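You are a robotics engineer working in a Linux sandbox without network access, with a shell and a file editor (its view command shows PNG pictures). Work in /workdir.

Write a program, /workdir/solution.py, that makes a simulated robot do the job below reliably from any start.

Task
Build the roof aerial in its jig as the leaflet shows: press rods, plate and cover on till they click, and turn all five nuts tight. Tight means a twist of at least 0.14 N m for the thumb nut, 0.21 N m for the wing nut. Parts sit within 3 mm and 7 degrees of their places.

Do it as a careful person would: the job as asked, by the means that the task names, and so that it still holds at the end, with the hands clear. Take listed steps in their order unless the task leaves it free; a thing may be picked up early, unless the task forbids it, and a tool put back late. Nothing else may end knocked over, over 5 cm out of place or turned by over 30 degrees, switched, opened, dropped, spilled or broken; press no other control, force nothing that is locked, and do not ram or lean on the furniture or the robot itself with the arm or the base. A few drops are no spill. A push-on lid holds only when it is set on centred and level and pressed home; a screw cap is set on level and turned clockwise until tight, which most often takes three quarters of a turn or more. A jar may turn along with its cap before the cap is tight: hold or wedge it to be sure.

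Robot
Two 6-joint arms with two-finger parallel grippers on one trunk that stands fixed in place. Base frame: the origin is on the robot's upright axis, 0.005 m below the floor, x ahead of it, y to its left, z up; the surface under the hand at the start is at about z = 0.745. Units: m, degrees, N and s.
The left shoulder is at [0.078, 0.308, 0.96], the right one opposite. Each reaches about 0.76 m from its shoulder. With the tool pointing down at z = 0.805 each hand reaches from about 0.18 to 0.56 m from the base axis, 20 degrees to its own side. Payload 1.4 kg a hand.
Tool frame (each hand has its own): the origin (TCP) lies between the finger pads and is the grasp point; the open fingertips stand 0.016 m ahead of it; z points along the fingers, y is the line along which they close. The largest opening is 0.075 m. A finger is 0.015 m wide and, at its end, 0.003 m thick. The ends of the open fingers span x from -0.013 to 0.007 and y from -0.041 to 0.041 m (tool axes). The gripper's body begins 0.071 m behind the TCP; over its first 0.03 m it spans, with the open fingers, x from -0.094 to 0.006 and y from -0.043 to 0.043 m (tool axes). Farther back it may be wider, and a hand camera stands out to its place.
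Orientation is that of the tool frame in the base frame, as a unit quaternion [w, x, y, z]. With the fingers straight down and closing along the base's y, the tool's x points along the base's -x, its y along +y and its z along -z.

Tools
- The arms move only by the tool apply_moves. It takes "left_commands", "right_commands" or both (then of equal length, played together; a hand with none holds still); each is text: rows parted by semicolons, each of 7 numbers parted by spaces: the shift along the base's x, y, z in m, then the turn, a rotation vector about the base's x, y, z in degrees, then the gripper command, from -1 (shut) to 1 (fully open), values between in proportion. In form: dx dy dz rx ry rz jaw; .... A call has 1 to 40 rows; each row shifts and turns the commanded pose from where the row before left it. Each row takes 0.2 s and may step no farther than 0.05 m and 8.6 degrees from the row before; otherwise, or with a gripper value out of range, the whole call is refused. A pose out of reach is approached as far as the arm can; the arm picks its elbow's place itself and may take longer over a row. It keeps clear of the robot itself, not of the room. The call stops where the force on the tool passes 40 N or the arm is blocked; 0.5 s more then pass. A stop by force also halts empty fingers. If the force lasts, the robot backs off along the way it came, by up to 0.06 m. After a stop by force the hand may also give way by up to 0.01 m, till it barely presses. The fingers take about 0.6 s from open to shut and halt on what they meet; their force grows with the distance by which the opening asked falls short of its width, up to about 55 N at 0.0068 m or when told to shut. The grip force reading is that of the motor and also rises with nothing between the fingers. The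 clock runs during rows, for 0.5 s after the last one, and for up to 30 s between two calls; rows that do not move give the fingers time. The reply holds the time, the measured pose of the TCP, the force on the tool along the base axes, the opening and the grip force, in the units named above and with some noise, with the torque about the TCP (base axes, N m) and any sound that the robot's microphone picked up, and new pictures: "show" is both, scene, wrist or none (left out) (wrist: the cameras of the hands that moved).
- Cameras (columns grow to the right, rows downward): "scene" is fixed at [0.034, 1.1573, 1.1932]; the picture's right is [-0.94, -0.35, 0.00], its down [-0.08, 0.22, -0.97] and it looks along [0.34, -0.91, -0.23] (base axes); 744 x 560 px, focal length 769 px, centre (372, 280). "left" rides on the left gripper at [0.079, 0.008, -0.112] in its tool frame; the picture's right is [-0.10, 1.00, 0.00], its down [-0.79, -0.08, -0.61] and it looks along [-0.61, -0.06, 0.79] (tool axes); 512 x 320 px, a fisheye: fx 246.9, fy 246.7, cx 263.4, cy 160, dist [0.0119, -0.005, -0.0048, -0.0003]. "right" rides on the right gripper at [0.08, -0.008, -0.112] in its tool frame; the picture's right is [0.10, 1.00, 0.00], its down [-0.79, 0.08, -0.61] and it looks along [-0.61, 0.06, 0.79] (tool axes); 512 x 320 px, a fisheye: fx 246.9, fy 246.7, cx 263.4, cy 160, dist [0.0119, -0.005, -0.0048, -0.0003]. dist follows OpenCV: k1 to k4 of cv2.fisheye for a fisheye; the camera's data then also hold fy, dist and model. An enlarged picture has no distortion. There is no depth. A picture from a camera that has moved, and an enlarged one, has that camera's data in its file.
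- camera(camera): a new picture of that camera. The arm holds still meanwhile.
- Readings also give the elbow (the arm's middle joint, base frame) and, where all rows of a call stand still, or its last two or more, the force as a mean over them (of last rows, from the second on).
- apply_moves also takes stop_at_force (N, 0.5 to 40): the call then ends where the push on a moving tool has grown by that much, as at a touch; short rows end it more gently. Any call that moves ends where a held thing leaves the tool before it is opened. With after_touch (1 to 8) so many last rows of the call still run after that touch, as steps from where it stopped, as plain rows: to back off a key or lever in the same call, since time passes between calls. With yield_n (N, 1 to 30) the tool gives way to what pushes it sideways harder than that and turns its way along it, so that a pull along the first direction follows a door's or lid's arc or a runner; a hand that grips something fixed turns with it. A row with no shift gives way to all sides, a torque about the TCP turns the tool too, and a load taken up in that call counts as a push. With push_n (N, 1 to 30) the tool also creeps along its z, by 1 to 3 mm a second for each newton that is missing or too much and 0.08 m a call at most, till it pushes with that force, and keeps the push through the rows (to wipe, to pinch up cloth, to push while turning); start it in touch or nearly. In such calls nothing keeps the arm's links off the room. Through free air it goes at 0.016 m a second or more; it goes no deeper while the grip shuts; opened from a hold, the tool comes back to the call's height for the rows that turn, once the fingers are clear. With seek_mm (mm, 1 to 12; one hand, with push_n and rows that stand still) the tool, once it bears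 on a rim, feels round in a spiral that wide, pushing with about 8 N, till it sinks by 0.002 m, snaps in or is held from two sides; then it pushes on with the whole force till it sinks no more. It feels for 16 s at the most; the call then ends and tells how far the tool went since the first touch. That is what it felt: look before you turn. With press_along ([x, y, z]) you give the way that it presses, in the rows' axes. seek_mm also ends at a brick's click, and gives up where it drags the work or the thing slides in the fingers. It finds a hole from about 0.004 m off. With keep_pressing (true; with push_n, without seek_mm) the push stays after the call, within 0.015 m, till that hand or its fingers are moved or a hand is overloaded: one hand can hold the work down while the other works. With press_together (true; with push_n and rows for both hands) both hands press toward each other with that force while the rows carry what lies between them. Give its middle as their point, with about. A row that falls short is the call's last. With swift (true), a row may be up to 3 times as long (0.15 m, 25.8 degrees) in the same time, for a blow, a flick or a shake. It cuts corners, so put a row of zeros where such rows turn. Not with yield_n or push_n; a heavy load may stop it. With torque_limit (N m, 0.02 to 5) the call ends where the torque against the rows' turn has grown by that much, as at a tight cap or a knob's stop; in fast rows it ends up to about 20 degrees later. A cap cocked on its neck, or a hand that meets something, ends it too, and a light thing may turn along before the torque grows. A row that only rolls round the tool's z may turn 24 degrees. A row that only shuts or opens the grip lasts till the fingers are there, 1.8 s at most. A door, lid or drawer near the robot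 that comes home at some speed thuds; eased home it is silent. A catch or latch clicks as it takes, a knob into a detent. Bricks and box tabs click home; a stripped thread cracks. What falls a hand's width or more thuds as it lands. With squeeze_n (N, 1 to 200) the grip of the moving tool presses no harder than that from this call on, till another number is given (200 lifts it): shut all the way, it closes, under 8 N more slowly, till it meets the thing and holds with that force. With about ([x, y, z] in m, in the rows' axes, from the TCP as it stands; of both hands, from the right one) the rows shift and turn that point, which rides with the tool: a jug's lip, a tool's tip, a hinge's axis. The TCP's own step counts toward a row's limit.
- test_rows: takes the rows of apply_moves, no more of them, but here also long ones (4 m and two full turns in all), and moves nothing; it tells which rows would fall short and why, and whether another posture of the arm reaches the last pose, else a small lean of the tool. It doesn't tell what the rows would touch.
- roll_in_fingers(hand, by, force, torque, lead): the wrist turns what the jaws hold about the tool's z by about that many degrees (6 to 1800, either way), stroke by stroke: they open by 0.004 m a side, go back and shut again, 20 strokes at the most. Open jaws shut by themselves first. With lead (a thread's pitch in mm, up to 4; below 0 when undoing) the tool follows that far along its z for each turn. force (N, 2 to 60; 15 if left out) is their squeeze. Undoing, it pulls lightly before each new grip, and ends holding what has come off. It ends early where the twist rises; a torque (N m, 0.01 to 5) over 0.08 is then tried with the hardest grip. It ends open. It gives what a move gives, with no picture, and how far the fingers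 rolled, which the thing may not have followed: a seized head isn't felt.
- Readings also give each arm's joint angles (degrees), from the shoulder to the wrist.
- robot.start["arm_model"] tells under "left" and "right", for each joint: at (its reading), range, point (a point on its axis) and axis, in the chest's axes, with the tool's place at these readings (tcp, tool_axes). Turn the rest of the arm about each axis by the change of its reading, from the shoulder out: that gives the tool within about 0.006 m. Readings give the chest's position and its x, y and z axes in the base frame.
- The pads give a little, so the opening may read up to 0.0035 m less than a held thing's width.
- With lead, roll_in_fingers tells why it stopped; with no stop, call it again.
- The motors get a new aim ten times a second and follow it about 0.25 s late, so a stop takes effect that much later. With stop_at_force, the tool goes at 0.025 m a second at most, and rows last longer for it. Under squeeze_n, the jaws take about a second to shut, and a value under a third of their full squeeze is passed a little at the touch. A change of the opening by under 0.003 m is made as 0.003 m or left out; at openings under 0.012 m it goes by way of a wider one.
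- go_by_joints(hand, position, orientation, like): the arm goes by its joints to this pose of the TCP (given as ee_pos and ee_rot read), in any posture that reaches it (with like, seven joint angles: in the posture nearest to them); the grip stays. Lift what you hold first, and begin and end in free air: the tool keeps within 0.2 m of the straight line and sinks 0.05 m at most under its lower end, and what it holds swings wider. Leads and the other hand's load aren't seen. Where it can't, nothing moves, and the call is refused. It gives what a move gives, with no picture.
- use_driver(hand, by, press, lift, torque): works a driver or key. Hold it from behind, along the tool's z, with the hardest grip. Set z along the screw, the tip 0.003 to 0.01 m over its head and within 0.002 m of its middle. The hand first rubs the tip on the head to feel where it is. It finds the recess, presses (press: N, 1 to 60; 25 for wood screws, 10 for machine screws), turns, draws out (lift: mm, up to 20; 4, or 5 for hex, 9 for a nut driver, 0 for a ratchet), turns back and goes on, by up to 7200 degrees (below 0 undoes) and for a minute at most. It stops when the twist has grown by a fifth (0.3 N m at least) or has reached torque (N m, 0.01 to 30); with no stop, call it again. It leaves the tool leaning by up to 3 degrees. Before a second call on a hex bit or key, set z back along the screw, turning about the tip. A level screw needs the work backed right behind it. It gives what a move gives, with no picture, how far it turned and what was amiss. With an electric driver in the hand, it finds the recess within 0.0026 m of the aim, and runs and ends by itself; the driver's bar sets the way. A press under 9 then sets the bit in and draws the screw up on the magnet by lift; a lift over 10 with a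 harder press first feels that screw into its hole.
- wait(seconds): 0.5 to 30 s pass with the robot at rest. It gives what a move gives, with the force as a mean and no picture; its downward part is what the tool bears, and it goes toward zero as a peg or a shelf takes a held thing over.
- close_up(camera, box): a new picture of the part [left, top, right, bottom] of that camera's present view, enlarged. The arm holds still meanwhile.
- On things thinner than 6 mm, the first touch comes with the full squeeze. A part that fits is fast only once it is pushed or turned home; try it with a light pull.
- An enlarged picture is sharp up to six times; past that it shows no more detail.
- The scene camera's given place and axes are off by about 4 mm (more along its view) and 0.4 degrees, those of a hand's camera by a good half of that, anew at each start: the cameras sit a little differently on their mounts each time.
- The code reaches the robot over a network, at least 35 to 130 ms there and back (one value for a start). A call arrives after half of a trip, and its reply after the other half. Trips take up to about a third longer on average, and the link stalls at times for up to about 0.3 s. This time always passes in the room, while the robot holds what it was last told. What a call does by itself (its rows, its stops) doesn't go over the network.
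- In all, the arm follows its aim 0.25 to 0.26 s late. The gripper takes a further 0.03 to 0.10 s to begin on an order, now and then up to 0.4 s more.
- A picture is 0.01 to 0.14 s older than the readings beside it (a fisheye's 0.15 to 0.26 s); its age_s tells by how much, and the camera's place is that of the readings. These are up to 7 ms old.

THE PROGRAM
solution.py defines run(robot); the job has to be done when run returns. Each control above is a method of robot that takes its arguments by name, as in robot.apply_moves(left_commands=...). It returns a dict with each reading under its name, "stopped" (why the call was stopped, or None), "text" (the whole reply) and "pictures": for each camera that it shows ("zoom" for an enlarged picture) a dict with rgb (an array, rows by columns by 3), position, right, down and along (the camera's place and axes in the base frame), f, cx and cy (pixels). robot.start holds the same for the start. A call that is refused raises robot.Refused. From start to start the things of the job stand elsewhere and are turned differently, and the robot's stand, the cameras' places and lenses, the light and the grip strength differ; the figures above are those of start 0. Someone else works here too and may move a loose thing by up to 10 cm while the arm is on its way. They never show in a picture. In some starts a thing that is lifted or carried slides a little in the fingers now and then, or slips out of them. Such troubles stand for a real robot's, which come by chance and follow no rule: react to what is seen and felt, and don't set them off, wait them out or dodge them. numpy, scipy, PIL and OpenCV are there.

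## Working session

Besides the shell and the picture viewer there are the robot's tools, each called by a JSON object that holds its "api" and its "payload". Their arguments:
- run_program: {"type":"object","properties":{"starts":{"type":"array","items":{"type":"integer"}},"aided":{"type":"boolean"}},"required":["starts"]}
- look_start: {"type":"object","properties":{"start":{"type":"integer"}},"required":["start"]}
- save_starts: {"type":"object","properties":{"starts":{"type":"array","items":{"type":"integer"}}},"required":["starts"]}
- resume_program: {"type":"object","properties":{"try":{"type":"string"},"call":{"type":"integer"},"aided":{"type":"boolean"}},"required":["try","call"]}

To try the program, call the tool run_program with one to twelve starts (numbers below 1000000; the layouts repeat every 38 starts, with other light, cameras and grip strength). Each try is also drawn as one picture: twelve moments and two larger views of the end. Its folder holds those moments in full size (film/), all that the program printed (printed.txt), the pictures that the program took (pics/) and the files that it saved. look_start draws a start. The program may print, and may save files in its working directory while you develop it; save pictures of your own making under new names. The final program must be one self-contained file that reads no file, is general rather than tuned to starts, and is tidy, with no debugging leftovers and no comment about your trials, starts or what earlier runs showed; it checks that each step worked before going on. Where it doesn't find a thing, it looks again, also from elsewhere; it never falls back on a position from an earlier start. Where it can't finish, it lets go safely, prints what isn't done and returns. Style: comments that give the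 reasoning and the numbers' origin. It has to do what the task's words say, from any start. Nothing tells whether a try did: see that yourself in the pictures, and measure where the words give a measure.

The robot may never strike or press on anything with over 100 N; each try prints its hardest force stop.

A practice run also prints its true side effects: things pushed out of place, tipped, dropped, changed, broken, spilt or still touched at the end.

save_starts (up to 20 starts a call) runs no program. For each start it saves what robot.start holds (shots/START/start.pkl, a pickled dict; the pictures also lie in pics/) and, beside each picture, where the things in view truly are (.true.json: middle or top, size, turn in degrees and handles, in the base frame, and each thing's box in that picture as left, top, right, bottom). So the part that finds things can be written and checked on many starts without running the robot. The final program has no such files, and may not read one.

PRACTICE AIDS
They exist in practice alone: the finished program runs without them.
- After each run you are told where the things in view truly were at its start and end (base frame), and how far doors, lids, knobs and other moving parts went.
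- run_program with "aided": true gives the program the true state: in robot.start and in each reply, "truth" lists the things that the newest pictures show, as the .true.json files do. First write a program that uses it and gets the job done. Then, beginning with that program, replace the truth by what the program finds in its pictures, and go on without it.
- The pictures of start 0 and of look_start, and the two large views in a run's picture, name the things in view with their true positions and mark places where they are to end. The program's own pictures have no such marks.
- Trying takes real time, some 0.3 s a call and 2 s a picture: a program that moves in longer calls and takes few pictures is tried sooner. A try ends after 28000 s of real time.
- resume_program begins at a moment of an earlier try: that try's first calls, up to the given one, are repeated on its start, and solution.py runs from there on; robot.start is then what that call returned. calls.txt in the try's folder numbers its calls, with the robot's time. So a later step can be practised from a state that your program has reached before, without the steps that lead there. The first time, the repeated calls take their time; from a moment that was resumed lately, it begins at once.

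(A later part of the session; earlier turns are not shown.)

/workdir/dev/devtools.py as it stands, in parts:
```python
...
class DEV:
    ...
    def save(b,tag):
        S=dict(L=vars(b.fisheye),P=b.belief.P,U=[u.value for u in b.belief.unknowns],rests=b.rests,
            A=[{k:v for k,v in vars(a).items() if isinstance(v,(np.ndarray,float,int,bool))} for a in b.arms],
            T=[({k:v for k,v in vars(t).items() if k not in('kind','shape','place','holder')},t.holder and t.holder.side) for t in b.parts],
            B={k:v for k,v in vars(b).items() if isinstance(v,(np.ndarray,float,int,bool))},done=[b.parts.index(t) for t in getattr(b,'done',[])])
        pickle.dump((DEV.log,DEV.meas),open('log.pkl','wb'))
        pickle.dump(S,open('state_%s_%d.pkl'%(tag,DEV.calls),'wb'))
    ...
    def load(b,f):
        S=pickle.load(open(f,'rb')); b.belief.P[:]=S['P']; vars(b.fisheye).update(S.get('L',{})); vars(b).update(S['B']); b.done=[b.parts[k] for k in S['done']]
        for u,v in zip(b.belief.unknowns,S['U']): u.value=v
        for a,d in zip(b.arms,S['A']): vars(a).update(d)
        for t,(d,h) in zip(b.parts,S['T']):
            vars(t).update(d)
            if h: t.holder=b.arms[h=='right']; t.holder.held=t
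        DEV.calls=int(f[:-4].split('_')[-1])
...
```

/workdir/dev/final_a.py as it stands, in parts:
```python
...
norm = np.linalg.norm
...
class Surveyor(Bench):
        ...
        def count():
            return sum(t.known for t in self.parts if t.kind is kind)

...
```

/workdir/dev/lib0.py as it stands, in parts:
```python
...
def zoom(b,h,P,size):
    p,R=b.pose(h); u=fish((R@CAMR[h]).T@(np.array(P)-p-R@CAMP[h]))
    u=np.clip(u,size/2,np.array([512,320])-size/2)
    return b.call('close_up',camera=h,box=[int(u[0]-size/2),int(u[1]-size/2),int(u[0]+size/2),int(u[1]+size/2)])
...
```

{"api": "run_program", "payload": {"starts": [28,29,30,31,32,33,34,35,36,37]}}

```text
start 28: the program ran to its end; ended at 2090 s after 1523 calls; force stops 0; side effects: none; picture: runs/061_start28/film.png
truly, at the start (base frame, m): dipole loop middle [0.431, -0.305, 0.76], turned -96.0 degrees; balun board middle [0.625, 0.26, 0.761], turned -6.0 degrees; reflector grid middle [0.423, -0.383, 0.802], turned 84.0 degrees; nylon washer middle [0.371, -0.111, 0.756], turned -96.0 degrees; mast saddle middle [0.524, -0.187, 0.751], turned -96.0 degrees; mast strap middle [0.586, -0.193, 0.763], turned -96.0 degrees; short director rod middle [0.424, 0.458, 0.757], turned -96.0 degrees; short director rod middle [0.635, 0.468, 0.752], turned 74.0 degrees; medium director rod middle [0.416, 0.382, 0.757], turned -96.0 degrees; medium director rod middle [0.589, 0.403, 0.757], turned -96.0 degrees; medium director rod middle [0.428, 0.496, 0.757], turned -96.0 degrees; long director rod middle [0.42, 0.42, 0.757], turned -96.0 degrees; long director rod middle [0.709, 0.341, 0.752], turned 10.0 degrees; terminal plate middle [0.387, 0.258, 0.761], turned -20.0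 degrees; thumb nut middle [0.443, 0.027, 0.752], turned 21.0 degrees; thumb nut middle [0.615, 0.185, 0.752], turned 14.0 degrees
truly, at the end (base frame, m): dipole loop middle [0.463, 0.009, 0.799], turned -96.0 degrees; balun board middle [0.465, 0.03, 0.805], turned -96.0 degrees; reflector grid middle [0.454, -0.086, 0.834], turned -96.0 degrees; nylon washer middle [0.452, -0.107, 0.796], turned -141.0 degrees; mast saddle middle [0.443, -0.193, 0.797], turned -96.0 degrees; mast strap middle [0.443, -0.192, 0.813], turned 84.0 degrees; short director rod middle [0.495, 0.313, 0.791], turned -96.0 degrees; short director rod middle [0.491, 0.275, 0.791], turned -96.0 degrees; medium director rod middle [0.487, 0.237, 0.791], turned -96.0 degrees; medium director rod middle [0.479, 0.162, 0.791], turned -96.0 degrees; medium director rod middle [0.483, 0.199, 0.791], turned -96.0 degrees; long director rod middle [0.475, 0.124, 0.791], turned -96.0 degrees; long director rod middle [0.472, 0.086, 0.791], turned 84.0 degrees; terminal plate middle [0.466, 0.03, 0.795], turned -96.0 degrees; thumb nut middle [0.487, 0.028, 0.809], turned 134.0 degrees; terminal cover middle [0.466, 0.03, 0.81], turned 84.0 degrees
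At the thumb nut: the fingers missed the nut.
The aerial is built.

start 29: the program ran to its end; ended at 2116 s after 1518 calls; force stops 0; side effects: none; picture: runs/061_start29/film.png
truly, at the start (base frame, m): dipole loop middle [0.445, -0.38, 0.76], turned -94.0 degrees; balun board middle [0.619, 0.191, 0.761], turned -4.0 degrees; reflector grid middle [0.439, -0.459, 0.802], turned 86.0 degrees; nylon washer middle [0.378, -0.188, 0.756], turned -94.0 degrees; mast saddle middle [0.533, -0.259, 0.751], turned -94.0 degrees; mast strap middle [0.595, -0.263, 0.763], turned -94.0 degrees; short director rod middle [0.412, 0.382, 0.757], turned -94.0 degrees; short director rod middle [0.707, 0.273, 0.752], turned -75.0 degrees; medium director rod middle [0.406, 0.306, 0.757], turned -94.0 degrees; medium director rod middle [0.569, 0.463, 0.742], turned 28.0 degrees; medium director rod middle [0.414, 0.42, 0.757], turned -94.0 degrees; long director rod middle [0.409, 0.344, 0.757], turned -94.0 degrees; long director rod middle [0.581, 0.37, 0.757], turned -94.0 degrees; terminal plate middle [0.318, 0.207, 0.761], turned -173.0 degrees; thumb nut middle [0.444, -0.051, 0.752], turned -116.0 degrees; terminal cover middle [0.329, -0.051, 0.759], turned 139.0 degrees
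truly, at the end (base frame, m): dipole loop middle [0.467, -0.066, 0.8], turned -93.0 degrees; balun board middle [0.468, -0.044, 0.806], turned -93.0 degrees; reflector grid middle [0.46, -0.161, 0.834], turned -93.0 degrees; nylon washer middle [0.458, -0.181, 0.796], turned -140.0 degrees; mast saddle middle [0.452, -0.267, 0.797], turned -94.0 degrees; mast strap middle [0.452, -0.267, 0.813], turned 86.0 degrees; short director rod middle [0.487, 0.24, 0.792], turned -94.0 degrees; short director rod middle [0.485, 0.202, 0.792], turned -94.0 degrees; medium director rod middle [0.48, 0.126, 0.792], turned -94.0 degrees; medium director rod middle [0.477, 0.088, 0.792], turned 86.0 degrees; medium director rod middle [0.482, 0.164, 0.792], turned -94.0 degrees; long director rod middle [0.474, 0.05, 0.792], turned -94.0 degrees; long director rod middle [0.472, 0.012, 0.792], turned -94.0 degrees; terminal plate middle [0.468, -0.044, 0.796], turned -94.0 degrees; thumb nut middle [0.447, -0.042, 0.81], turned -124.0 degrees; thumb nut middle [0.489, -0.045, 0.81], turned -105.0 degrees
At the medium rod: it lies otherwise than it seemed.
The aerial is built.

start 30: the program ran to its end; ended at 2326 s after 1618 calls; force stops 0; side effects: none; picture: runs/061_start30/film.png
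truly, at the start (base frame, m): dipole loop middle [0.433, -0.355, 0.776], turned -87.0 degrees; balun board middle [0.542, 0.232, 0.777], turned 3.0 degrees; reflector grid middle [0.436, -0.434, 0.818], turned 93.0 degrees; nylon washer middle [0.345, -0.172, 0.772], turned -87.0 degrees; mast saddle middle [0.507, -0.225, 0.767], turned -87.0 degrees; mast strap middle [0.569, -0.222, 0.778], turned -87.0 degrees; short director rod middle [0.315, 0.399, 0.773], turned -87.0 degrees; short director rod middle [0.488, 0.33, 0.773], turned -87.0 degrees; medium director rod middle [0.214, 0.279, 0.762], turned -178.0 degrees; medium director rod middle [0.486, 0.368, 0.773], turned -87.0 degrees; medium director rod middle [0.495, 0.481, 0.766], turned 92.0 degrees; long director rod middle [0.316, 0.361, 0.773], turned -87.0 degrees; long director rod middle [0.485, 0.406, 0.773], turned -87.0 degrees; terminal plate middle [0.296, 0.195, 0.777], turned -176.0 degrees; thumb nut middle [0.511, 0.003, 0.768], turned 147.0 degrees; thumb nut middle [0.521, -0.043, 0.768], turned -22.0 degrees
truly, at the end (base frame, m): dipole loop middle [0.419, -0.04, 0.815], turned -87.0 degrees; reflector grid middle [0.423, -0.135, 0.85], turned -88.0 degrees; nylon washer middle [0.424, -0.156, 0.812], turned -132.0 degrees; mast saddle middle [0.427, -0.242, 0.813], turned -88.0 degrees; mast strap middle [0.428, -0.242, 0.828], turned -88.0 degrees; short director rod middle [0.408, 0.227, 0.807], turned -88.0 degrees; short director rod middle [0.406, 0.265, 0.807], turned -88.0 degrees; medium director rod middle [0.411, 0.151, 0.807], turned -88.0 degrees; medium director rod middle [0.409, 0.189, 0.807], turned -87.0 degrees; medium director rod middle [0.413, 0.113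, 0.807], turned -88.0 degrees; long director rod middle [0.416, 0.038, 0.807], turned -88.0 degrees; long director rod middle [0.414, 0.076, 0.807], turned -88.0 degrees; terminal plate middle [0.418, -0.018, 0.811], turned -87.0 degrees; thumb nut middle [0.439, -0.017, 0.825], turned -120.0 degrees; thumb nut middle [0.397, -0.019, 0.825], turned 26.0 degrees; terminal cover middle [0.418, -0.018, 0.826], turned -88.0 degrees
The aerial is built.

start 31: the program ran to its end; ended at 2341 s after 1699 calls; force stops 0; side effects: none; picture: runs/061_start31/film.png
truly, at the start (base frame, m): dipole loop middle [0.474, -0.37, 0.758], turned -95.0 degrees; balun board middle [0.656, 0.199, 0.759], turned -5.0 degrees; reflector grid middle [0.468, -0.449, 0.8], turned 85.0 degrees; nylon washer middle [0.409, -0.177, 0.754], turned -95.0 degrees; mast saddle middle [0.564, -0.25, 0.749], turned -95.0 degrees; mast strap middle [0.626, -0.255, 0.761], turned -95.0 degrees; short director rod middle [0.351, 0.456, 0.745], turned 175.0 degrees; short director rod middle [0.727, 0.312, 0.75], turned -178.0 degrees; medium director rod middle [0.445, 0.317, 0.755], turned -95.0 degrees; medium director rod middle [0.617, 0.341, 0.755], turned -95.0 degrees; medium director rod middle [0.454, 0.43, 0.755], turned -95.0 degrees; long director rod middle [0.448, 0.355, 0.755], turned -95.0 degrees; long director rod middle [0.62, 0.379, 0.755], turned -95.0 degrees; terminal plate middle [0.419, 0.207, 0.759], turned 138.0 degrees; thumb nut middle [0.463, -0.031, 0.75], turned -115.0 degrees; thumb nut middle [0.527, -0.026, 0.75], turned -39.0 degrees
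truly, at the end (base frame, m): dipole loop middle [0.5, -0.056, 0.798], turned -94.0 degrees; balun board middle [0.502, -0.034, 0.804], turned -94.0 degrees; reflector grid middle [0.492, -0.151, 0.832], turned -95.0 degrees; nylon washer middle [0.49, -0.172, 0.794], turned -138.0 degrees; mast saddle middle [0.482, -0.257, 0.795], turned 85.0 degrees; mast strap middle [0.482, -0.258, 0.811], turned -95.0 degrees; short director rod middle [0.525, 0.249, 0.79], turned 85.0 degrees; short director rod middle [0.522, 0.211, 0.79], turned 85.0 degrees; medium director rod middle [0.519, 0.173, 0.79], turned -95.0 degrees; medium director rod middle [0.512, 0.097, 0.79], turned -95.0 degrees; medium director rod middle [0.515, 0.135, 0.79], turned -95.0 degrees; long director rod middle [0.509, 0.059, 0.79], turned -95.0 degrees; long director rod middle [0.506, 0.021, 0.79], turned -95.0 degrees; terminal plate middle [0.501, -0.034, 0.794], turned 85.0 degrees; thumb nut middle [0.48, -0.033, 0.808], turned -50.0 degrees; terminal cover middle [0.501, -0.034, 0.809], turned -95.0 degrees
The aerial is built.

start 32: the program ran to its end; ended at 2249 s after 1580 calls; force stops 0; side effects: none; picture: runs/061_start32/film.png
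truly, at the start (base frame, m): dipole loop middle [0.421, -0.363, 0.778], turned -86.0 degrees; balun board middle [0.511, 0.228, 0.779], turned 4.0 degrees; reflector grid middle [0.427, -0.442, 0.82], turned 94.0 degrees; nylon washer middle [0.327, -0.183, 0.774], turned -86.0 degrees; mast saddle middle [0.491, -0.23, 0.769], turned -86.0 degrees; mast strap middle [0.553, -0.225, 0.781], turned -86.0 degrees; short director rod middle [0.278, 0.386, 0.775], turned -86.0 degrees; short director rod middle [0.453, 0.324, 0.775], turned -86.0 degrees; medium director rod middle [0.284, 0.311, 0.775], turned -86.0 degrees; medium director rod middle [0.429, 0.436, 0.77], turned -85.0 degrees; medium director rod middle [0.249, 0.44, 0.77], turned -75.0 degrees; long director rod middle [0.281, 0.349, 0.775], turned -86.0 degrees; long director rod middle [0.448, 0.399, 0.775], turned -86.0 degrees; terminal plate middle [0.23, 0.231, 0.779], turned -87.0 degrees; thumb nut middle [0.332, 0.023, 0.77], turned 119.0 degrees; thumb nut middle [0.27, 0.149, 0.77], turned -55.0 degrees
truly, at the end (base frame, m): dipole loop middle [0.397, -0.048, 0.817], turned -86.0 degrees; balun board middle [0.394, -0.027, 0.823], turned -86.0 degrees; reflector grid middle [0.404, -0.143, 0.852], turned -86.0 degrees; nylon washer middle [0.405, -0.164, 0.814], turned -145.0 degrees; mast saddle middle [0.411, -0.25, 0.815], turned -86.0 degrees; mast strap middle [0.411, -0.25, 0.83], turned 94.0 degrees; short director rod middle [0.377, 0.219, 0.809], turned -86.0 degrees; short director rod middle [0.374, 0.256, 0.809], turned -86.0 degrees; medium director rod middle [0.379, 0.181, 0.809], turned -86.0 degrees; medium director rod middle [0.382, 0.143, 0.809], turned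 94.0 degrees; medium director rod middle [0.385, 0.105, 0.809], turned 94.0 degrees; long director rod middle [0.391, 0.029, 0.809], turned -86.0 degrees; long director rod middle [0.388, 0.067, 0.809], turned -86.0 degrees; terminal plate middle [0.395, -0.027, 0.813], turned -86.0 degrees; thumb nut middle [0.416, -0.025, 0.827], turned -147.0 degrees; thumb nut middle [0.374, -0.028, 0.827], turned 72.0 degrees
At the plate: it has slipped from the fingers.
At the plate: it has fallen.
At the plate: it has slipped from the fingers.
At the plate: it has fallen.
The aerial is built.

start 33: the program ran to its end; ended at 2207 s after 1577 calls; force stops 0; side effects: none; picture: runs/061_start33/film.png
truly, at the start (base frame, m): dipole loop middle [0.377, -0.273, 0.778], turned -90.0 degrees; balun board middle [0.508, 0.31, 0.779], turned 0.0 degrees; reflector grid middle [0.378, -0.352, 0.82], turned 90.0 degrees; nylon washer middle [0.296, -0.086, 0.774], turned -90.0 degrees; mast saddle middle [0.456, -0.145, 0.769], turned -90.0 degrees; mast strap middle [0.518, -0.144, 0.781], turned -90.0 degrees; short director rod middle [0.287, 0.485, 0.775], turned -90.0 degrees; short director rod middle [0.457, 0.41, 0.775], turned -90.0 degrees; medium director rod middle [0.247, 0.4, 0.77], turned -79.0 degrees; medium director rod middle [0.457, 0.448, 0.775], turned -90.0 degrees; medium director rod middle [0.439, 0.589, 0.758], turned 99.0 degrees; long director rod middle [0.287, 0.447, 0.775], turned -90.0 degrees; long director rod middle [0.457, 0.486, 0.775], turned -90.0 degrees; terminal plate middle [0.238, 0.288, 0.779], turned 0.0 degrees; thumb nut middle [0.43, 0.143, 0.77], turned -50.0 degrees; thumb nut middle [0.482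, 0.081, 0.77], turned 45.0 degrees
truly, at the end (base frame, m): dipole loop middle [0.374, 0.042, 0.817], turned -90.0 degrees; balun board middle [0.374, 0.064, 0.823], turned -88.0 degrees; reflector grid middle [0.376, -0.052, 0.852], turned -90.0 degrees; nylon washer middle [0.375, -0.074, 0.814], turned -135.0 degrees; mast saddle middle [0.376, -0.159, 0.815], turned -90.0 degrees; mast strap middle [0.376, -0.16, 0.83], turned 90.0 degrees; short director rod middle [0.373, 0.31, 0.809], turned -90.0 degrees; short director rod middle [0.372, 0.348, 0.809], turned -90.0 degrees; medium director rod middle [0.374, 0.196, 0.809], turned -90.0 degrees; medium director rod middle [0.373, 0.272, 0.809], turned -90.0 degrees; medium director rod middle [0.373, 0.234, 0.809], turned -89.0 degrees; long director rod middle [0.374, 0.12, 0.809], turned -90.0 degrees; long director rod middle [0.374, 0.158, 0.809], turned -90.0 degrees; terminal plate middle [0.375, 0.064, 0.813], turned 90.0 degrees; thumb nut middle [0.396, 0.065, 0.827], turned 68.0 degrees; thumb nut middle [0.354, 0.064, 0.827], turned -11.0 degrees
At the long rod: it lies otherwise than it seemed.
The aerial is built.

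start 34: the program ran to its end; ended at 2660 s after 1741 calls; force stops 0; side effects: none; picture: runs/061_start34/film.png
truly, at the start (base frame, m): dipole loop middle [0.356, -0.377, 0.765], turned -96.0 degrees; balun board middle [0.55, 0.188, 0.766], turned -6.0 degrees; reflector grid middle [0.348, -0.456, 0.807], turned 84.0 degrees; nylon washer middle [0.296, -0.183, 0.761], turned -96.0 degrees; mast saddle middle [0.449, -0.259, 0.756], turned -96.0 degrees; mast strap middle [0.51, -0.265, 0.768], turned -96.0 degrees; short director rod middle [0.349, 0.386, 0.762], turned -96.0 degrees; short director rod middle [0.51, 0.293, 0.762], turned -96.0 degrees; medium director rod middle [0.341, 0.31, 0.762], turned -96.0 degrees; medium director rod middle [0.514, 0.331, 0.762], turned -96.0 degrees; medium director rod middle [0.531, 0.447, 0.753], turned 84.0 degrees; long director rod middle [0.345, 0.348, 0.762], turned -96.0 degrees; long director rod middle [0.621, 0.287, 0.757], turned 168.0 degrees; terminal plate middle [0.262, 0.184, 0.766], turned 152.0 degrees; thumb nut middle [0.551, 0.008, 0.757], turned -44.0 degrees; thumb nut middle [0.497, 0.002, 0.757], turned 174.0 degrees
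truly, at the end (base frame, m): dipole loop middle [0.388, -0.064, 0.804], turned -95.0 degrees; balun board middle [0.39, -0.042, 0.81], turned -96.0 degrees; reflector grid middle [0.379, -0.158, 0.839], turned -96.0 degrees; nylon washer middle [0.376, -0.18, 0.801], turned -134.0 degrees; mast saddle middle [0.367, -0.265, 0.802], turned 84.0 degrees; mast strap middle [0.367, -0.265, 0.818], turned -96.0 degrees; short director rod middle [0.42, 0.24, 0.796], turned -96.0 degrees; short director rod middle [0.416, 0.203, 0.796], turned -96.0 degrees; medium director rod middle [0.412, 0.165, 0.796], turned -96.0 degrees; medium director rod middle [0.408, 0.127, 0.796], turned -96.0 degrees; medium director rod middle [0.404, 0.089, 0.796], turned 84.0 degrees; long director rod middle [0.4, 0.051, 0.796], turned -96.0 degrees; long director rod middle [0.396, 0.014, 0.796], turned 84.0 degrees; terminal plate middle [0.39, -0.042, 0.8], turned -96.0 degrees; thumb nut middle [0.411, -0.044, 0.814], turned 170.0 degrees; terminal cover middle [0.39, -0.042, 0.816], turned 84.0 degrees
At the plate: the fingers missed it.
At the plate: it lies otherwise than it seemed.
At the wing nut: the fingers missed it.
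At the wing nut: the fingers missed it.
At the wing nut: the fingers missed it.
At the wing nut: the fingers missed it.
At the wing nut: the fingers missed it.
At the wing nut: the fingers missed it.
At the wing nut: the fingers missed it.
At the wing nut: the fingers missed it.
At the wing nut: the fingers missed it.
At the wing nut: it has shifted in the fingers.
At the wing nut: it has shifted in the fingers.
The aerial is built.

start 35: the program ran to its end; ended at 2224 s after 1608 calls; force stops 0; side effects: none; picture: runs/061_start35/film.png
truly, at the start (base frame, m): dipole loop middle [0.488, -0.367, 0.761], turned -89.0 degrees; balun board middle [0.612, 0.217, 0.762], turned 1.0 degrees; reflector grid middle [0.489, -0.446, 0.803], turned 91.0 degrees; nylon washer middle [0.404, -0.182, 0.757], turned -89.0 degrees; mast saddle middle [0.565, -0.239, 0.752], turned -89.0 degrees; mast strap middle [0.627, -0.238, 0.764], turned -89.0 degrees; short director rod middle [0.389, 0.389, 0.758], turned -89.0 degrees; short director rod middle [0.56, 0.316, 0.758], turned -89.0 degrees; medium director rod middle [0.39, 0.313, 0.758], turned -89.0 degrees; medium director rod middle [0.56, 0.354, 0.758], turned -89.0 degrees; medium director rod middle [0.388, 0.427, 0.758], turned -89.0 degrees; long director rod middle [0.39, 0.351, 0.758], turned -89.0 degrees; long director rod middle [0.559, 0.392, 0.758], turned -89.0 degrees; terminal plate middle [0.369, 0.251, 0.762], turned 92.0 degrees; thumb nut middle [0.404, 0.021, 0.753], turned 77.0 degrees; thumb nut middle [0.422, -0.041, 0.753], turned 125.0 degrees
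truly, at the end (base frame, m): dipole loop middle [0.482, -0.053, 0.8], turned -89.0 degrees; balun board middle [0.481, -0.031, 0.806], turned -89.0 degrees; reflector grid middle [0.484, -0.148, 0.835], turned -89.0 degrees; nylon washer middle [0.484, -0.169, 0.797], turned -89.0 degrees; mast saddle middle [0.484, -0.255, 0.798], turned 91.0 degrees; mast strap middle [0.484, -0.255, 0.814], turned -89.0 degrees; short director rod middle [0.477, 0.253, 0.792], turned -89.0 degrees; short director rod middle [0.477, 0.215, 0.792], turned -89.0 degrees; medium director rod middle [0.479, 0.139, 0.792], turned -89.0 degrees; medium director rod middle [0.479, 0.101, 0.792], turned -89.0 degrees; medium director rod middle [0.478, 0.177, 0.792], turned -89.0 degrees; long director rod middle [0.48, 0.063, 0.792], turned -89.0 degrees; long director rod middle [0.48, 0.025, 0.792], turned -89.0 degrees; terminal plate middle [0.481, -0.031, 0.796], turned 91.0 degrees; thumb nut middle [0.502, -0.031, 0.81], turned -169.0 degrees; thumb nut middle [0.46, -0.031, 0.81], turned -95.0 degrees
The aerial is built.

start 36: the program ran to its end; ended at 2262 s after 1579 calls; force stops 0; side effects: none; picture: runs/061_start36/film.png
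truly, at the start (base frame, m): dipole loop middle [0.399, -0.358, 0.763], turned -94.0 degrees; balun board middle [0.572, 0.214, 0.764], turned -4.0 degrees; reflector grid middle [0.394, -0.437, 0.805], turned 86.0 degrees; nylon washer middle [0.331, -0.166, 0.759], turned -94.0 degrees; mast saddle middle [0.595, -0.335, 0.754], turned 102.0 degrees; mast strap middle [0.549, -0.241, 0.766], turned -94.0 degrees; short director rod middle [0.555, 0.471, 0.751], turned 86.0 degrees; short director rod middle [0.528, 0.317, 0.76], turned -94.0 degrees; medium director rod middle [0.359, 0.328, 0.76], turned -94.0 degrees; medium director rod middle [0.637, 0.317, 0.755], turned -179.0 degrees; medium director rod middle [0.366, 0.442, 0.76], turned -94.0 degrees; long director rod middle [0.361, 0.366, 0.76], turned -94.0 degrees; long director rod middle [0.533, 0.393, 0.76], turned -94.0 degrees; terminal plate middle [0.287, 0.235, 0.764], turned -180.0 degrees; thumb nut middle [0.454, -0.052, 0.755], turned -180.0 degrees; thumb nut middle [0.534, -0.05, 0.755], turned -136.0 degrees
truly, at the end (base frame, m): dipole loop middle [0.419, -0.044, 0.802], turned -94.0 degrees; balun board middle [0.421, -0.022, 0.808], turned -93.0 degrees; reflector grid middle [0.413, -0.139, 0.837], turned -94.0 degrees; nylon washer middle [0.412, -0.16, 0.799], turned -137.0 degrees; mast saddle middle [0.405, -0.246, 0.8], turned 86.0 degrees; mast strap middle [0.405, -0.246, 0.816], turned -94.0 degrees; short director rod middle [0.437, 0.223, 0.794], turned 86.0 degrees; short director rod middle [0.439, 0.261, 0.794], turned -94.0 degrees; medium director rod middle [0.432, 0.148, 0.794], turned -94.0 degrees; medium director rod middle [0.429, 0.11, 0.794],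 turned 86.0 degrees; medium director rod middle [0.434, 0.185, 0.794], turned -94.0 degrees; long director rod middle [0.427, 0.072, 0.794], turned -94.0 degrees; long director rod middle [0.424, 0.034, 0.794], turned -94.0 degrees; terminal plate middle [0.421, -0.022, 0.798], turned -94.0 degrees; thumb nut middle [0.4, -0.021, 0.812], turned 159.0 degrees; thumb nut middle [0.441, -0.024, 0.812], turned 37.0 degrees
At the medium rod: it has moved.
The aerial is built.

start 37: the program ran to its end; ended at 2544 s after 1757 calls; force stops 0; side effects: none; picture: runs/061_start37/film.png
truly, at the start (base frame, m): dipole loop middle [0.457, -0.406, 0.777], turned -86.0 degrees; balun board middle [0.548, 0.185, 0.778], turned 4.0 degrees; reflector grid middle [0.463, -0.484, 0.819], turned 94.0 degrees; nylon washer middle [0.363, -0.225, 0.773], turned -86.0 degrees; mast saddle middle [0.527, -0.273, 0.768], turned -86.0 degrees; mast strap middle [0.589, -0.268, 0.78], turned -86.0 degrees; short director rod middle [0.315, 0.344, 0.774], turned -86.0 degrees; short director rod middle [0.537, 0.439, 0.766], turned 94.0 degrees; medium director rod middle [0.321, 0.268, 0.774], turned -86.0 degrees; medium director rod middle [0.626, 0.248, 0.769], turned -39.0 degrees; medium director rod middle [0.312, 0.382, 0.774], turned -86.0 degrees; long director rod middle [0.318, 0.306, 0.774], turned -86.0 degrees; long director rod middle [0.485, 0.357, 0.774], turned -86.0 degrees; terminal plate middle [0.315, 0.174, 0.778], turned -24.0 degrees; thumb nut middle [0.398, -0.034, 0.769], turned -145.0 degrees; terminal cover middle [0.559, -0.088, 0.776], turned -77.0 degrees
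truly, at the end (base frame, m): dipole loop middle [0.433, -0.092, 0.816], turned -86.0 degrees; reflector grid middle [0.44, -0.187, 0.851], turned -86.0 degrees; nylon washer middle [0.441, -0.208, 0.813], turned -160.0 degrees; mast saddle middle [0.448, -0.294, 0.814], turned -86.0 degrees; mast strap middle [0.448, -0.293, 0.83], turned -86.0 degrees; short director rod middle [0.41, 0.213, 0.808], turned -86.0 degrees; short director rod middle [0.413, 0.175, 0.808], turned 94.0 degrees; medium director rod middle [0.416, 0.137, 0.808], turned -86.0 degrees; medium director rod middle [0.422, 0.061, 0.808], turned 94.0 degrees; medium director rod middle [0.419, 0.099, 0.808], turned -86.0 degrees; long director rod middle [0.427, -0.015, 0.808], turned -86.0 degrees; long director rod middle [0.425, 0.023, 0.808], turned -86.0 degrees; terminal plate middle [0.432, -0.07, 0.812], turned 94.0 degrees; thumb nut middle [0.453, -0.069, 0.826], turned 62.0 degrees; thumb nut middle [0.411, -0.072, 0.826], turned 178.0 degrees; terminal cover middle [0.432, -0.07, 0.827], turned -86.0 degrees
At the short rod: it has slipped from the fingers.
At the short rod: it has fallen.
At the medium rod: the fingers missed it.
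At the medium rod: it has moved.
At the thumb nut: the fingers missed the nut.
At the thumb nut: the fingers missed the nut.
The aerial is built.
```

```bash
cd /workdir; cmp solution.py dev/final_a.py && echo same; ls runs/061_start34 runs/061_start34/film; ls runs/061_start34/pics | wc -l; ls runs/061_start34/pics | tail -6; tail -12 runs/061_start34/calls.txt | cut -c1-260; cat dev/mont.py
```

```text
same
runs/061_start34:
calls.txt
film
film.png
pics
printed.txt
solution.py

runs/061_start34/film:
00_0s.png
01_77s.png
02_131s.png
03_261s.png
04_401s.png
05_711s.png
06_881s.png
07_1205s.png
08_1487s.png
09_2032s.png
10_2371s.png
11_2660s.png
704
990_zoom.json
990_zoom.png
992_zoom.json
992_zoom.png
998_zoom.json
998_zoom.png
1730 2646.3 s close_up
1731 2648.4 s apply_moves
1732 2649.4 s apply_moves
1733 2650.6 s apply_moves
1734 2651.7 s apply_moves
1735 2652.5 s apply_moves
1736 2653.3 s apply_moves
1737 2654.4 s apply_moves
1738 2656.1 s apply_moves
1739 2656.2 s close_up
1740 2657.3 s go_by_joints
1741 2659.8 s apply_moves
import sys,os
from PIL import Image, ImageDraw
def mont(files,cols,scale=1.0,out='/workdir/dev/m.png'):
    ims=[Image.open(f).convert('RGB') for f in files]
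    ims=[i.resize((int(i.width*scale),int(i.height*scale)),Image.LANCZOS) for i in ims]
    w=max(i.width for i in ims);h=max(i.height for i in ims)
    W=Image.new('RGB',(w*cols,h*((len(ims)+cols-1)//cols)))
    for k,i in enumerate(ims):
        ImageDraw.Draw(i).text((2,2),os.path.basename(files[k])[:-4],fill=(255,0,255))
        W.paste(i,((k%cols)*w,(k//cols)*h))
    W.save(out)
if __name__=='__main__': mont(sys.argv[3:],int(sys.argv[1]),float(sys.argv[2]))
```

View /workdir/runs/061_start34/film.png

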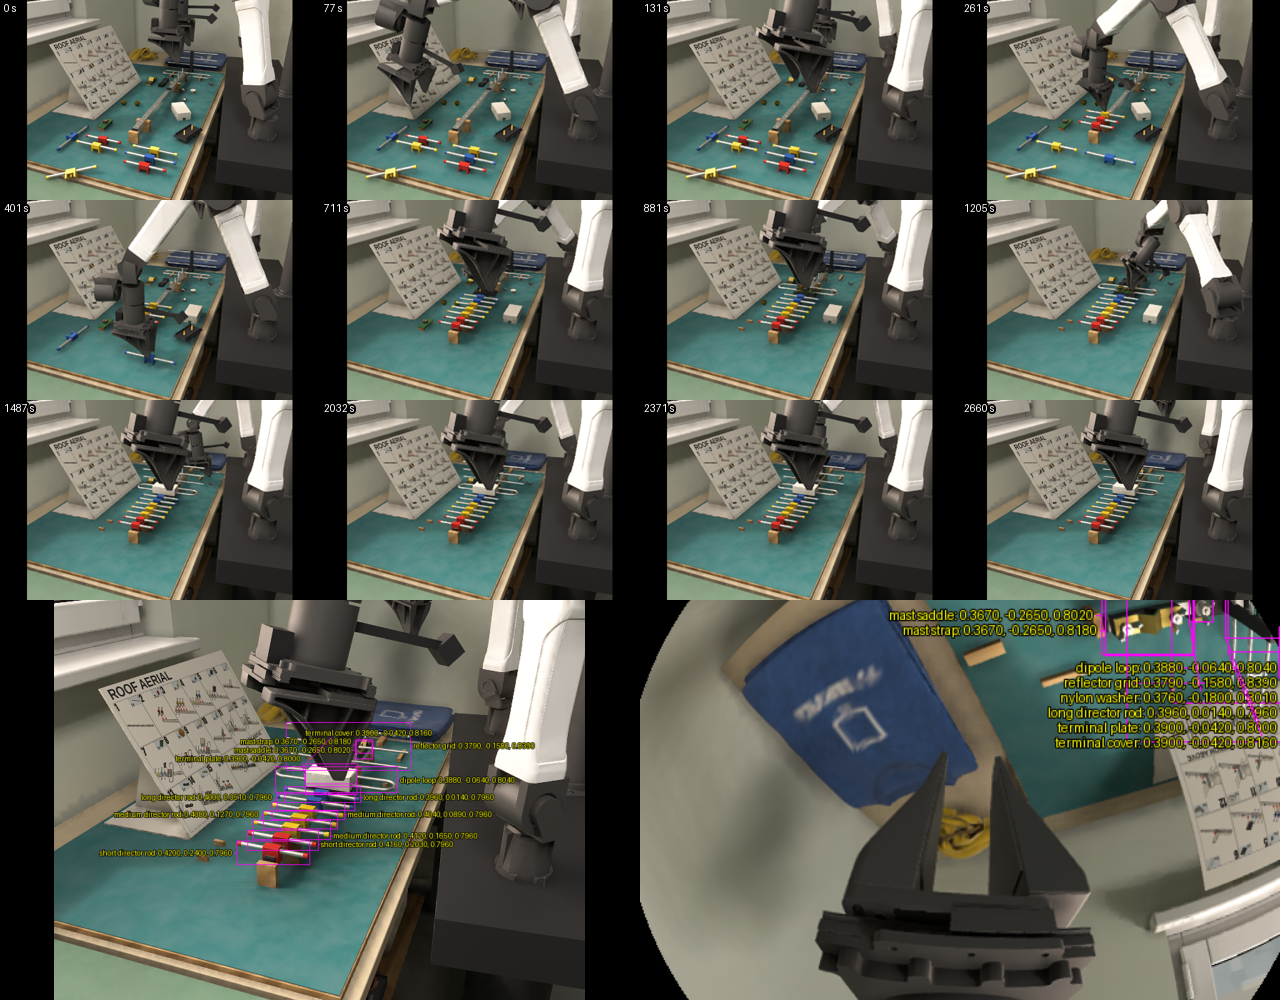

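```bash
cd /workdir/dev; cat > t90.py <<'EOF'
import glob,sys
from PIL import Image, ImageDraw
run=sys.argv[1]
ds=sorted(glob.glob(f'/workdir/runs/{run}_start*'))
def sheet(files,cols,w,out):
    ims=[Image.open(f).convert('RGB') for f in files]
    ims=[i.resize((w,int(i.height*w/i.width)),Image.LANCZOS) for i in ims]
    h=max(i.height for i in ims); W=Image.new('RGB',(w*cols,h*((len(ims)+cols-1)//cols)))
    for k,i in enumerate(ims):
        ImageDraw.Draw(i).text((3,3),files[k].split('/')[3],fill=(255,0,255)); W.paste(i,((k%cols)*w,(k//cols)*h))
    W.save(out)
sheet([max(glob.glob(d+'/pics/*zoom.png'),key=lambda f:int(f.split('/')[-1].split('_')[0])) for d in ds],4,400,'/workdir/dev/m.png')
sheet([sorted(glob.glob(d+'/film/*.png'))[-1] for d in ds],4,420,'/workdir/dev/m2.png')
EOF
python t90.py 061; cat /workdir/runs/061_start34/pics/998_zoom.json | head -c 700
```

```text
{"position": [0.3526, -0.5067, 0.9447], "right": [-0.9996, -0.0064, 0.0274], "down": [0.0066, 0.895, 0.446], "along": [-0.0274, 0.4461, -0.8946], "f": 456.5, "cx": 280.5, "cy": 297.4, "age_s": 0.181}
```

View /workdir/dev/m.png

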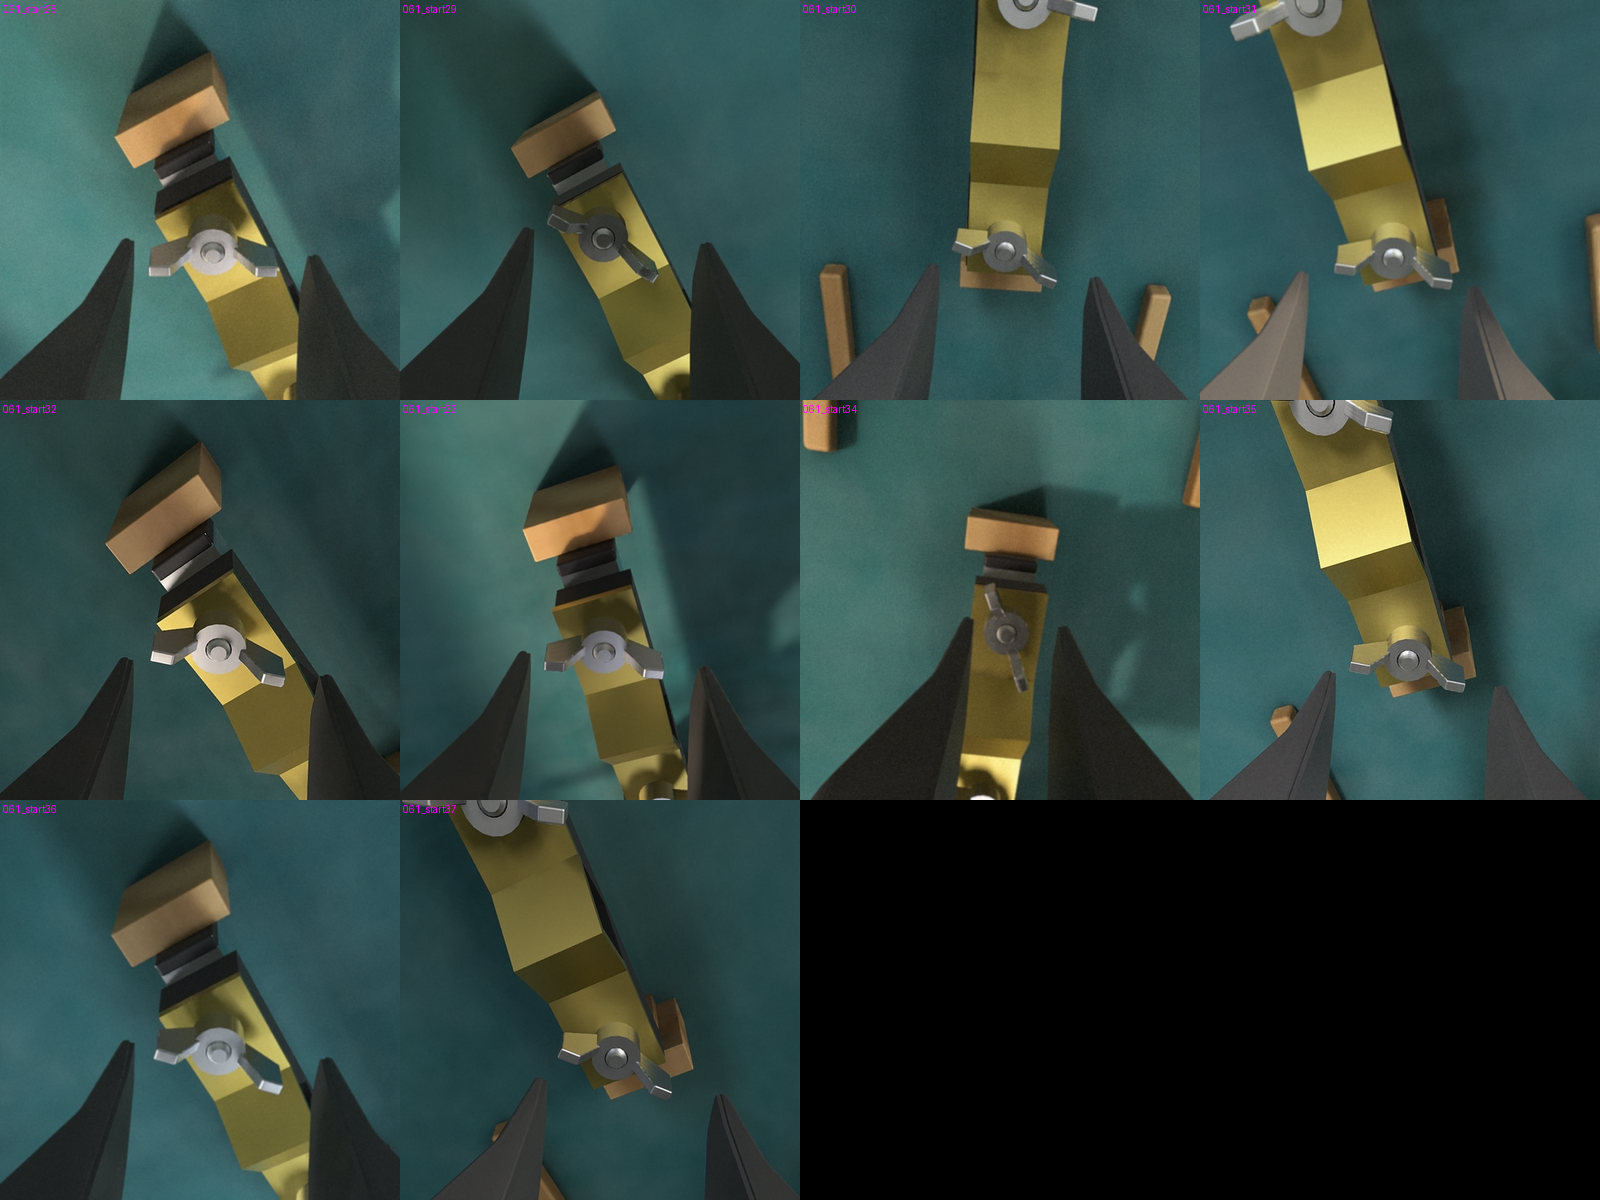

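View /workdir/dev/m2.png

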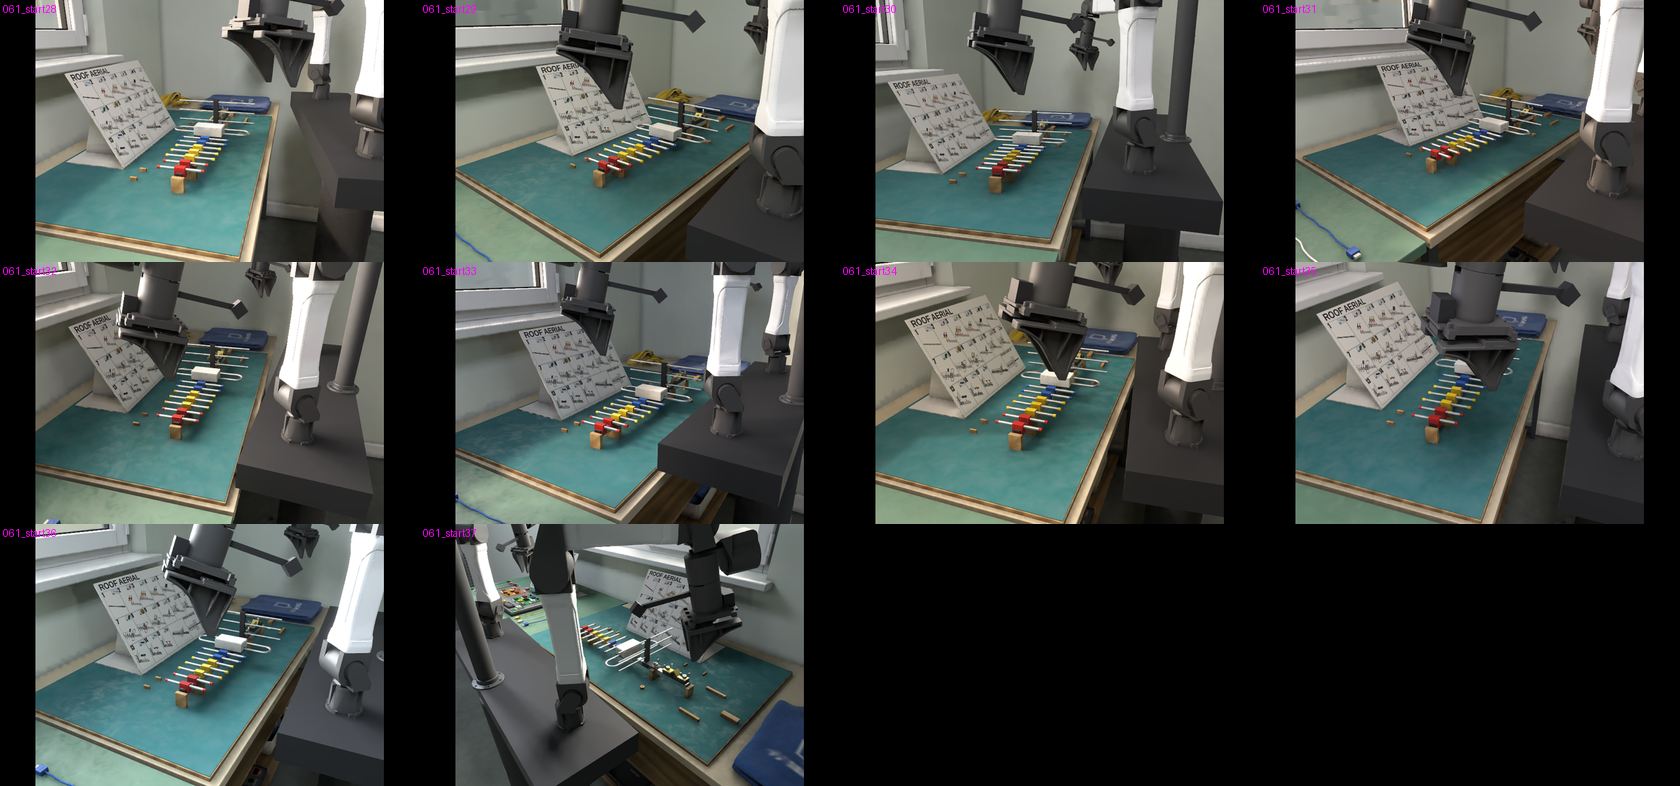

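```bash
cd /workdir/dev; cat > t91.py <<'EOF'
import glob,json,numpy as np
from PIL import Image, ImageDraw
# washer and strap middles, from the run's reply
T={28:([.452,-.107,.796],[.443,-.192,.813]),29:([.458,-.181,.796],[.452,-.267,.813]),30:([.424,-.156,.812],[.428,-.242,.828]),31:([.49,-.172,.794],[.482,-.258,.811]),32:([.405,-.164,.814],[.411,-.25,.83]),33:([.375,-.074,.814],[.376,-.16,.83]),34:([.376,-.18,.801],[.367,-.265,.818]),35:([.484,-.169,.797],[.484,-.255,.814]),36:([.412,-.16,.799],[.405,-.246,.816]),37:([.441,-.208,.813],[.448,-.293,.83])}
out=[[],[]]
for s,(w,st) in T.items():
    w,st=np.array(w),np.array(st); u=(w-st)*[1,1,0]; u/=np.linalg.norm(u)
    studs=[w+[0,0,.008],st+.034*u,st-.034*u]
    fs=sorted(glob.glob(f'/workdir/runs/061_start{s}/pics/*zoom.json'),key=lambda f:int(f.split('/')[-1].split('_')[0]))
    lab=[]
    for f in fs:
        j=json.load(open(f)); d=[np.linalg.norm(np.cross(p-j['position'],j['along'])) for p in studs]
        lab.append(int(np.argmin(d)) if min(d)<.028 else -1)
    for k in (0,1):
        idx=[i for i in range(5,len(lab)) if lab[i]==k and lab[i-5:i].count(k)>=4]
        out[k].append(fs[idx[-1]][:-4]+'png')
files=out[0]+out[1]; w=320; W=Image.new('RGB',(w*5,w*4))
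for k,f in enumerate(files):
    i=Image.open(f).convert('RGB').resize((w,w),Image.LANCZOS); ImageDraw.Draw(i).text((3,3),f.split('/')[3][4:]+' '+f.split('/')[-1],fill=(255,0,255)); W.paste(i,(k%5*w,k//5*w))
W.save('m.png')
EOF
python t91.py; awk '{t=$2; if (t-p>12) print $0, t-p; p=t}' /workdir/runs/061_start34/calls.txt | tail -22
```

```text
415 594.2 s apply_moves 33.5
427 640.3 s apply_moves 31.2
429 664.2 s apply_moves 23.8
1058 1610.0 s apply_moves 25.2
1459 2232.9 s apply_moves 28.3Traceback (most recent call last):
  File "/workdir/dev/t91.py", line 16, in <module>
    out[k].append(fs[idx[-1]][:-4]+'png')
                     ~~~^^^^
IndexError: list index out of range
```

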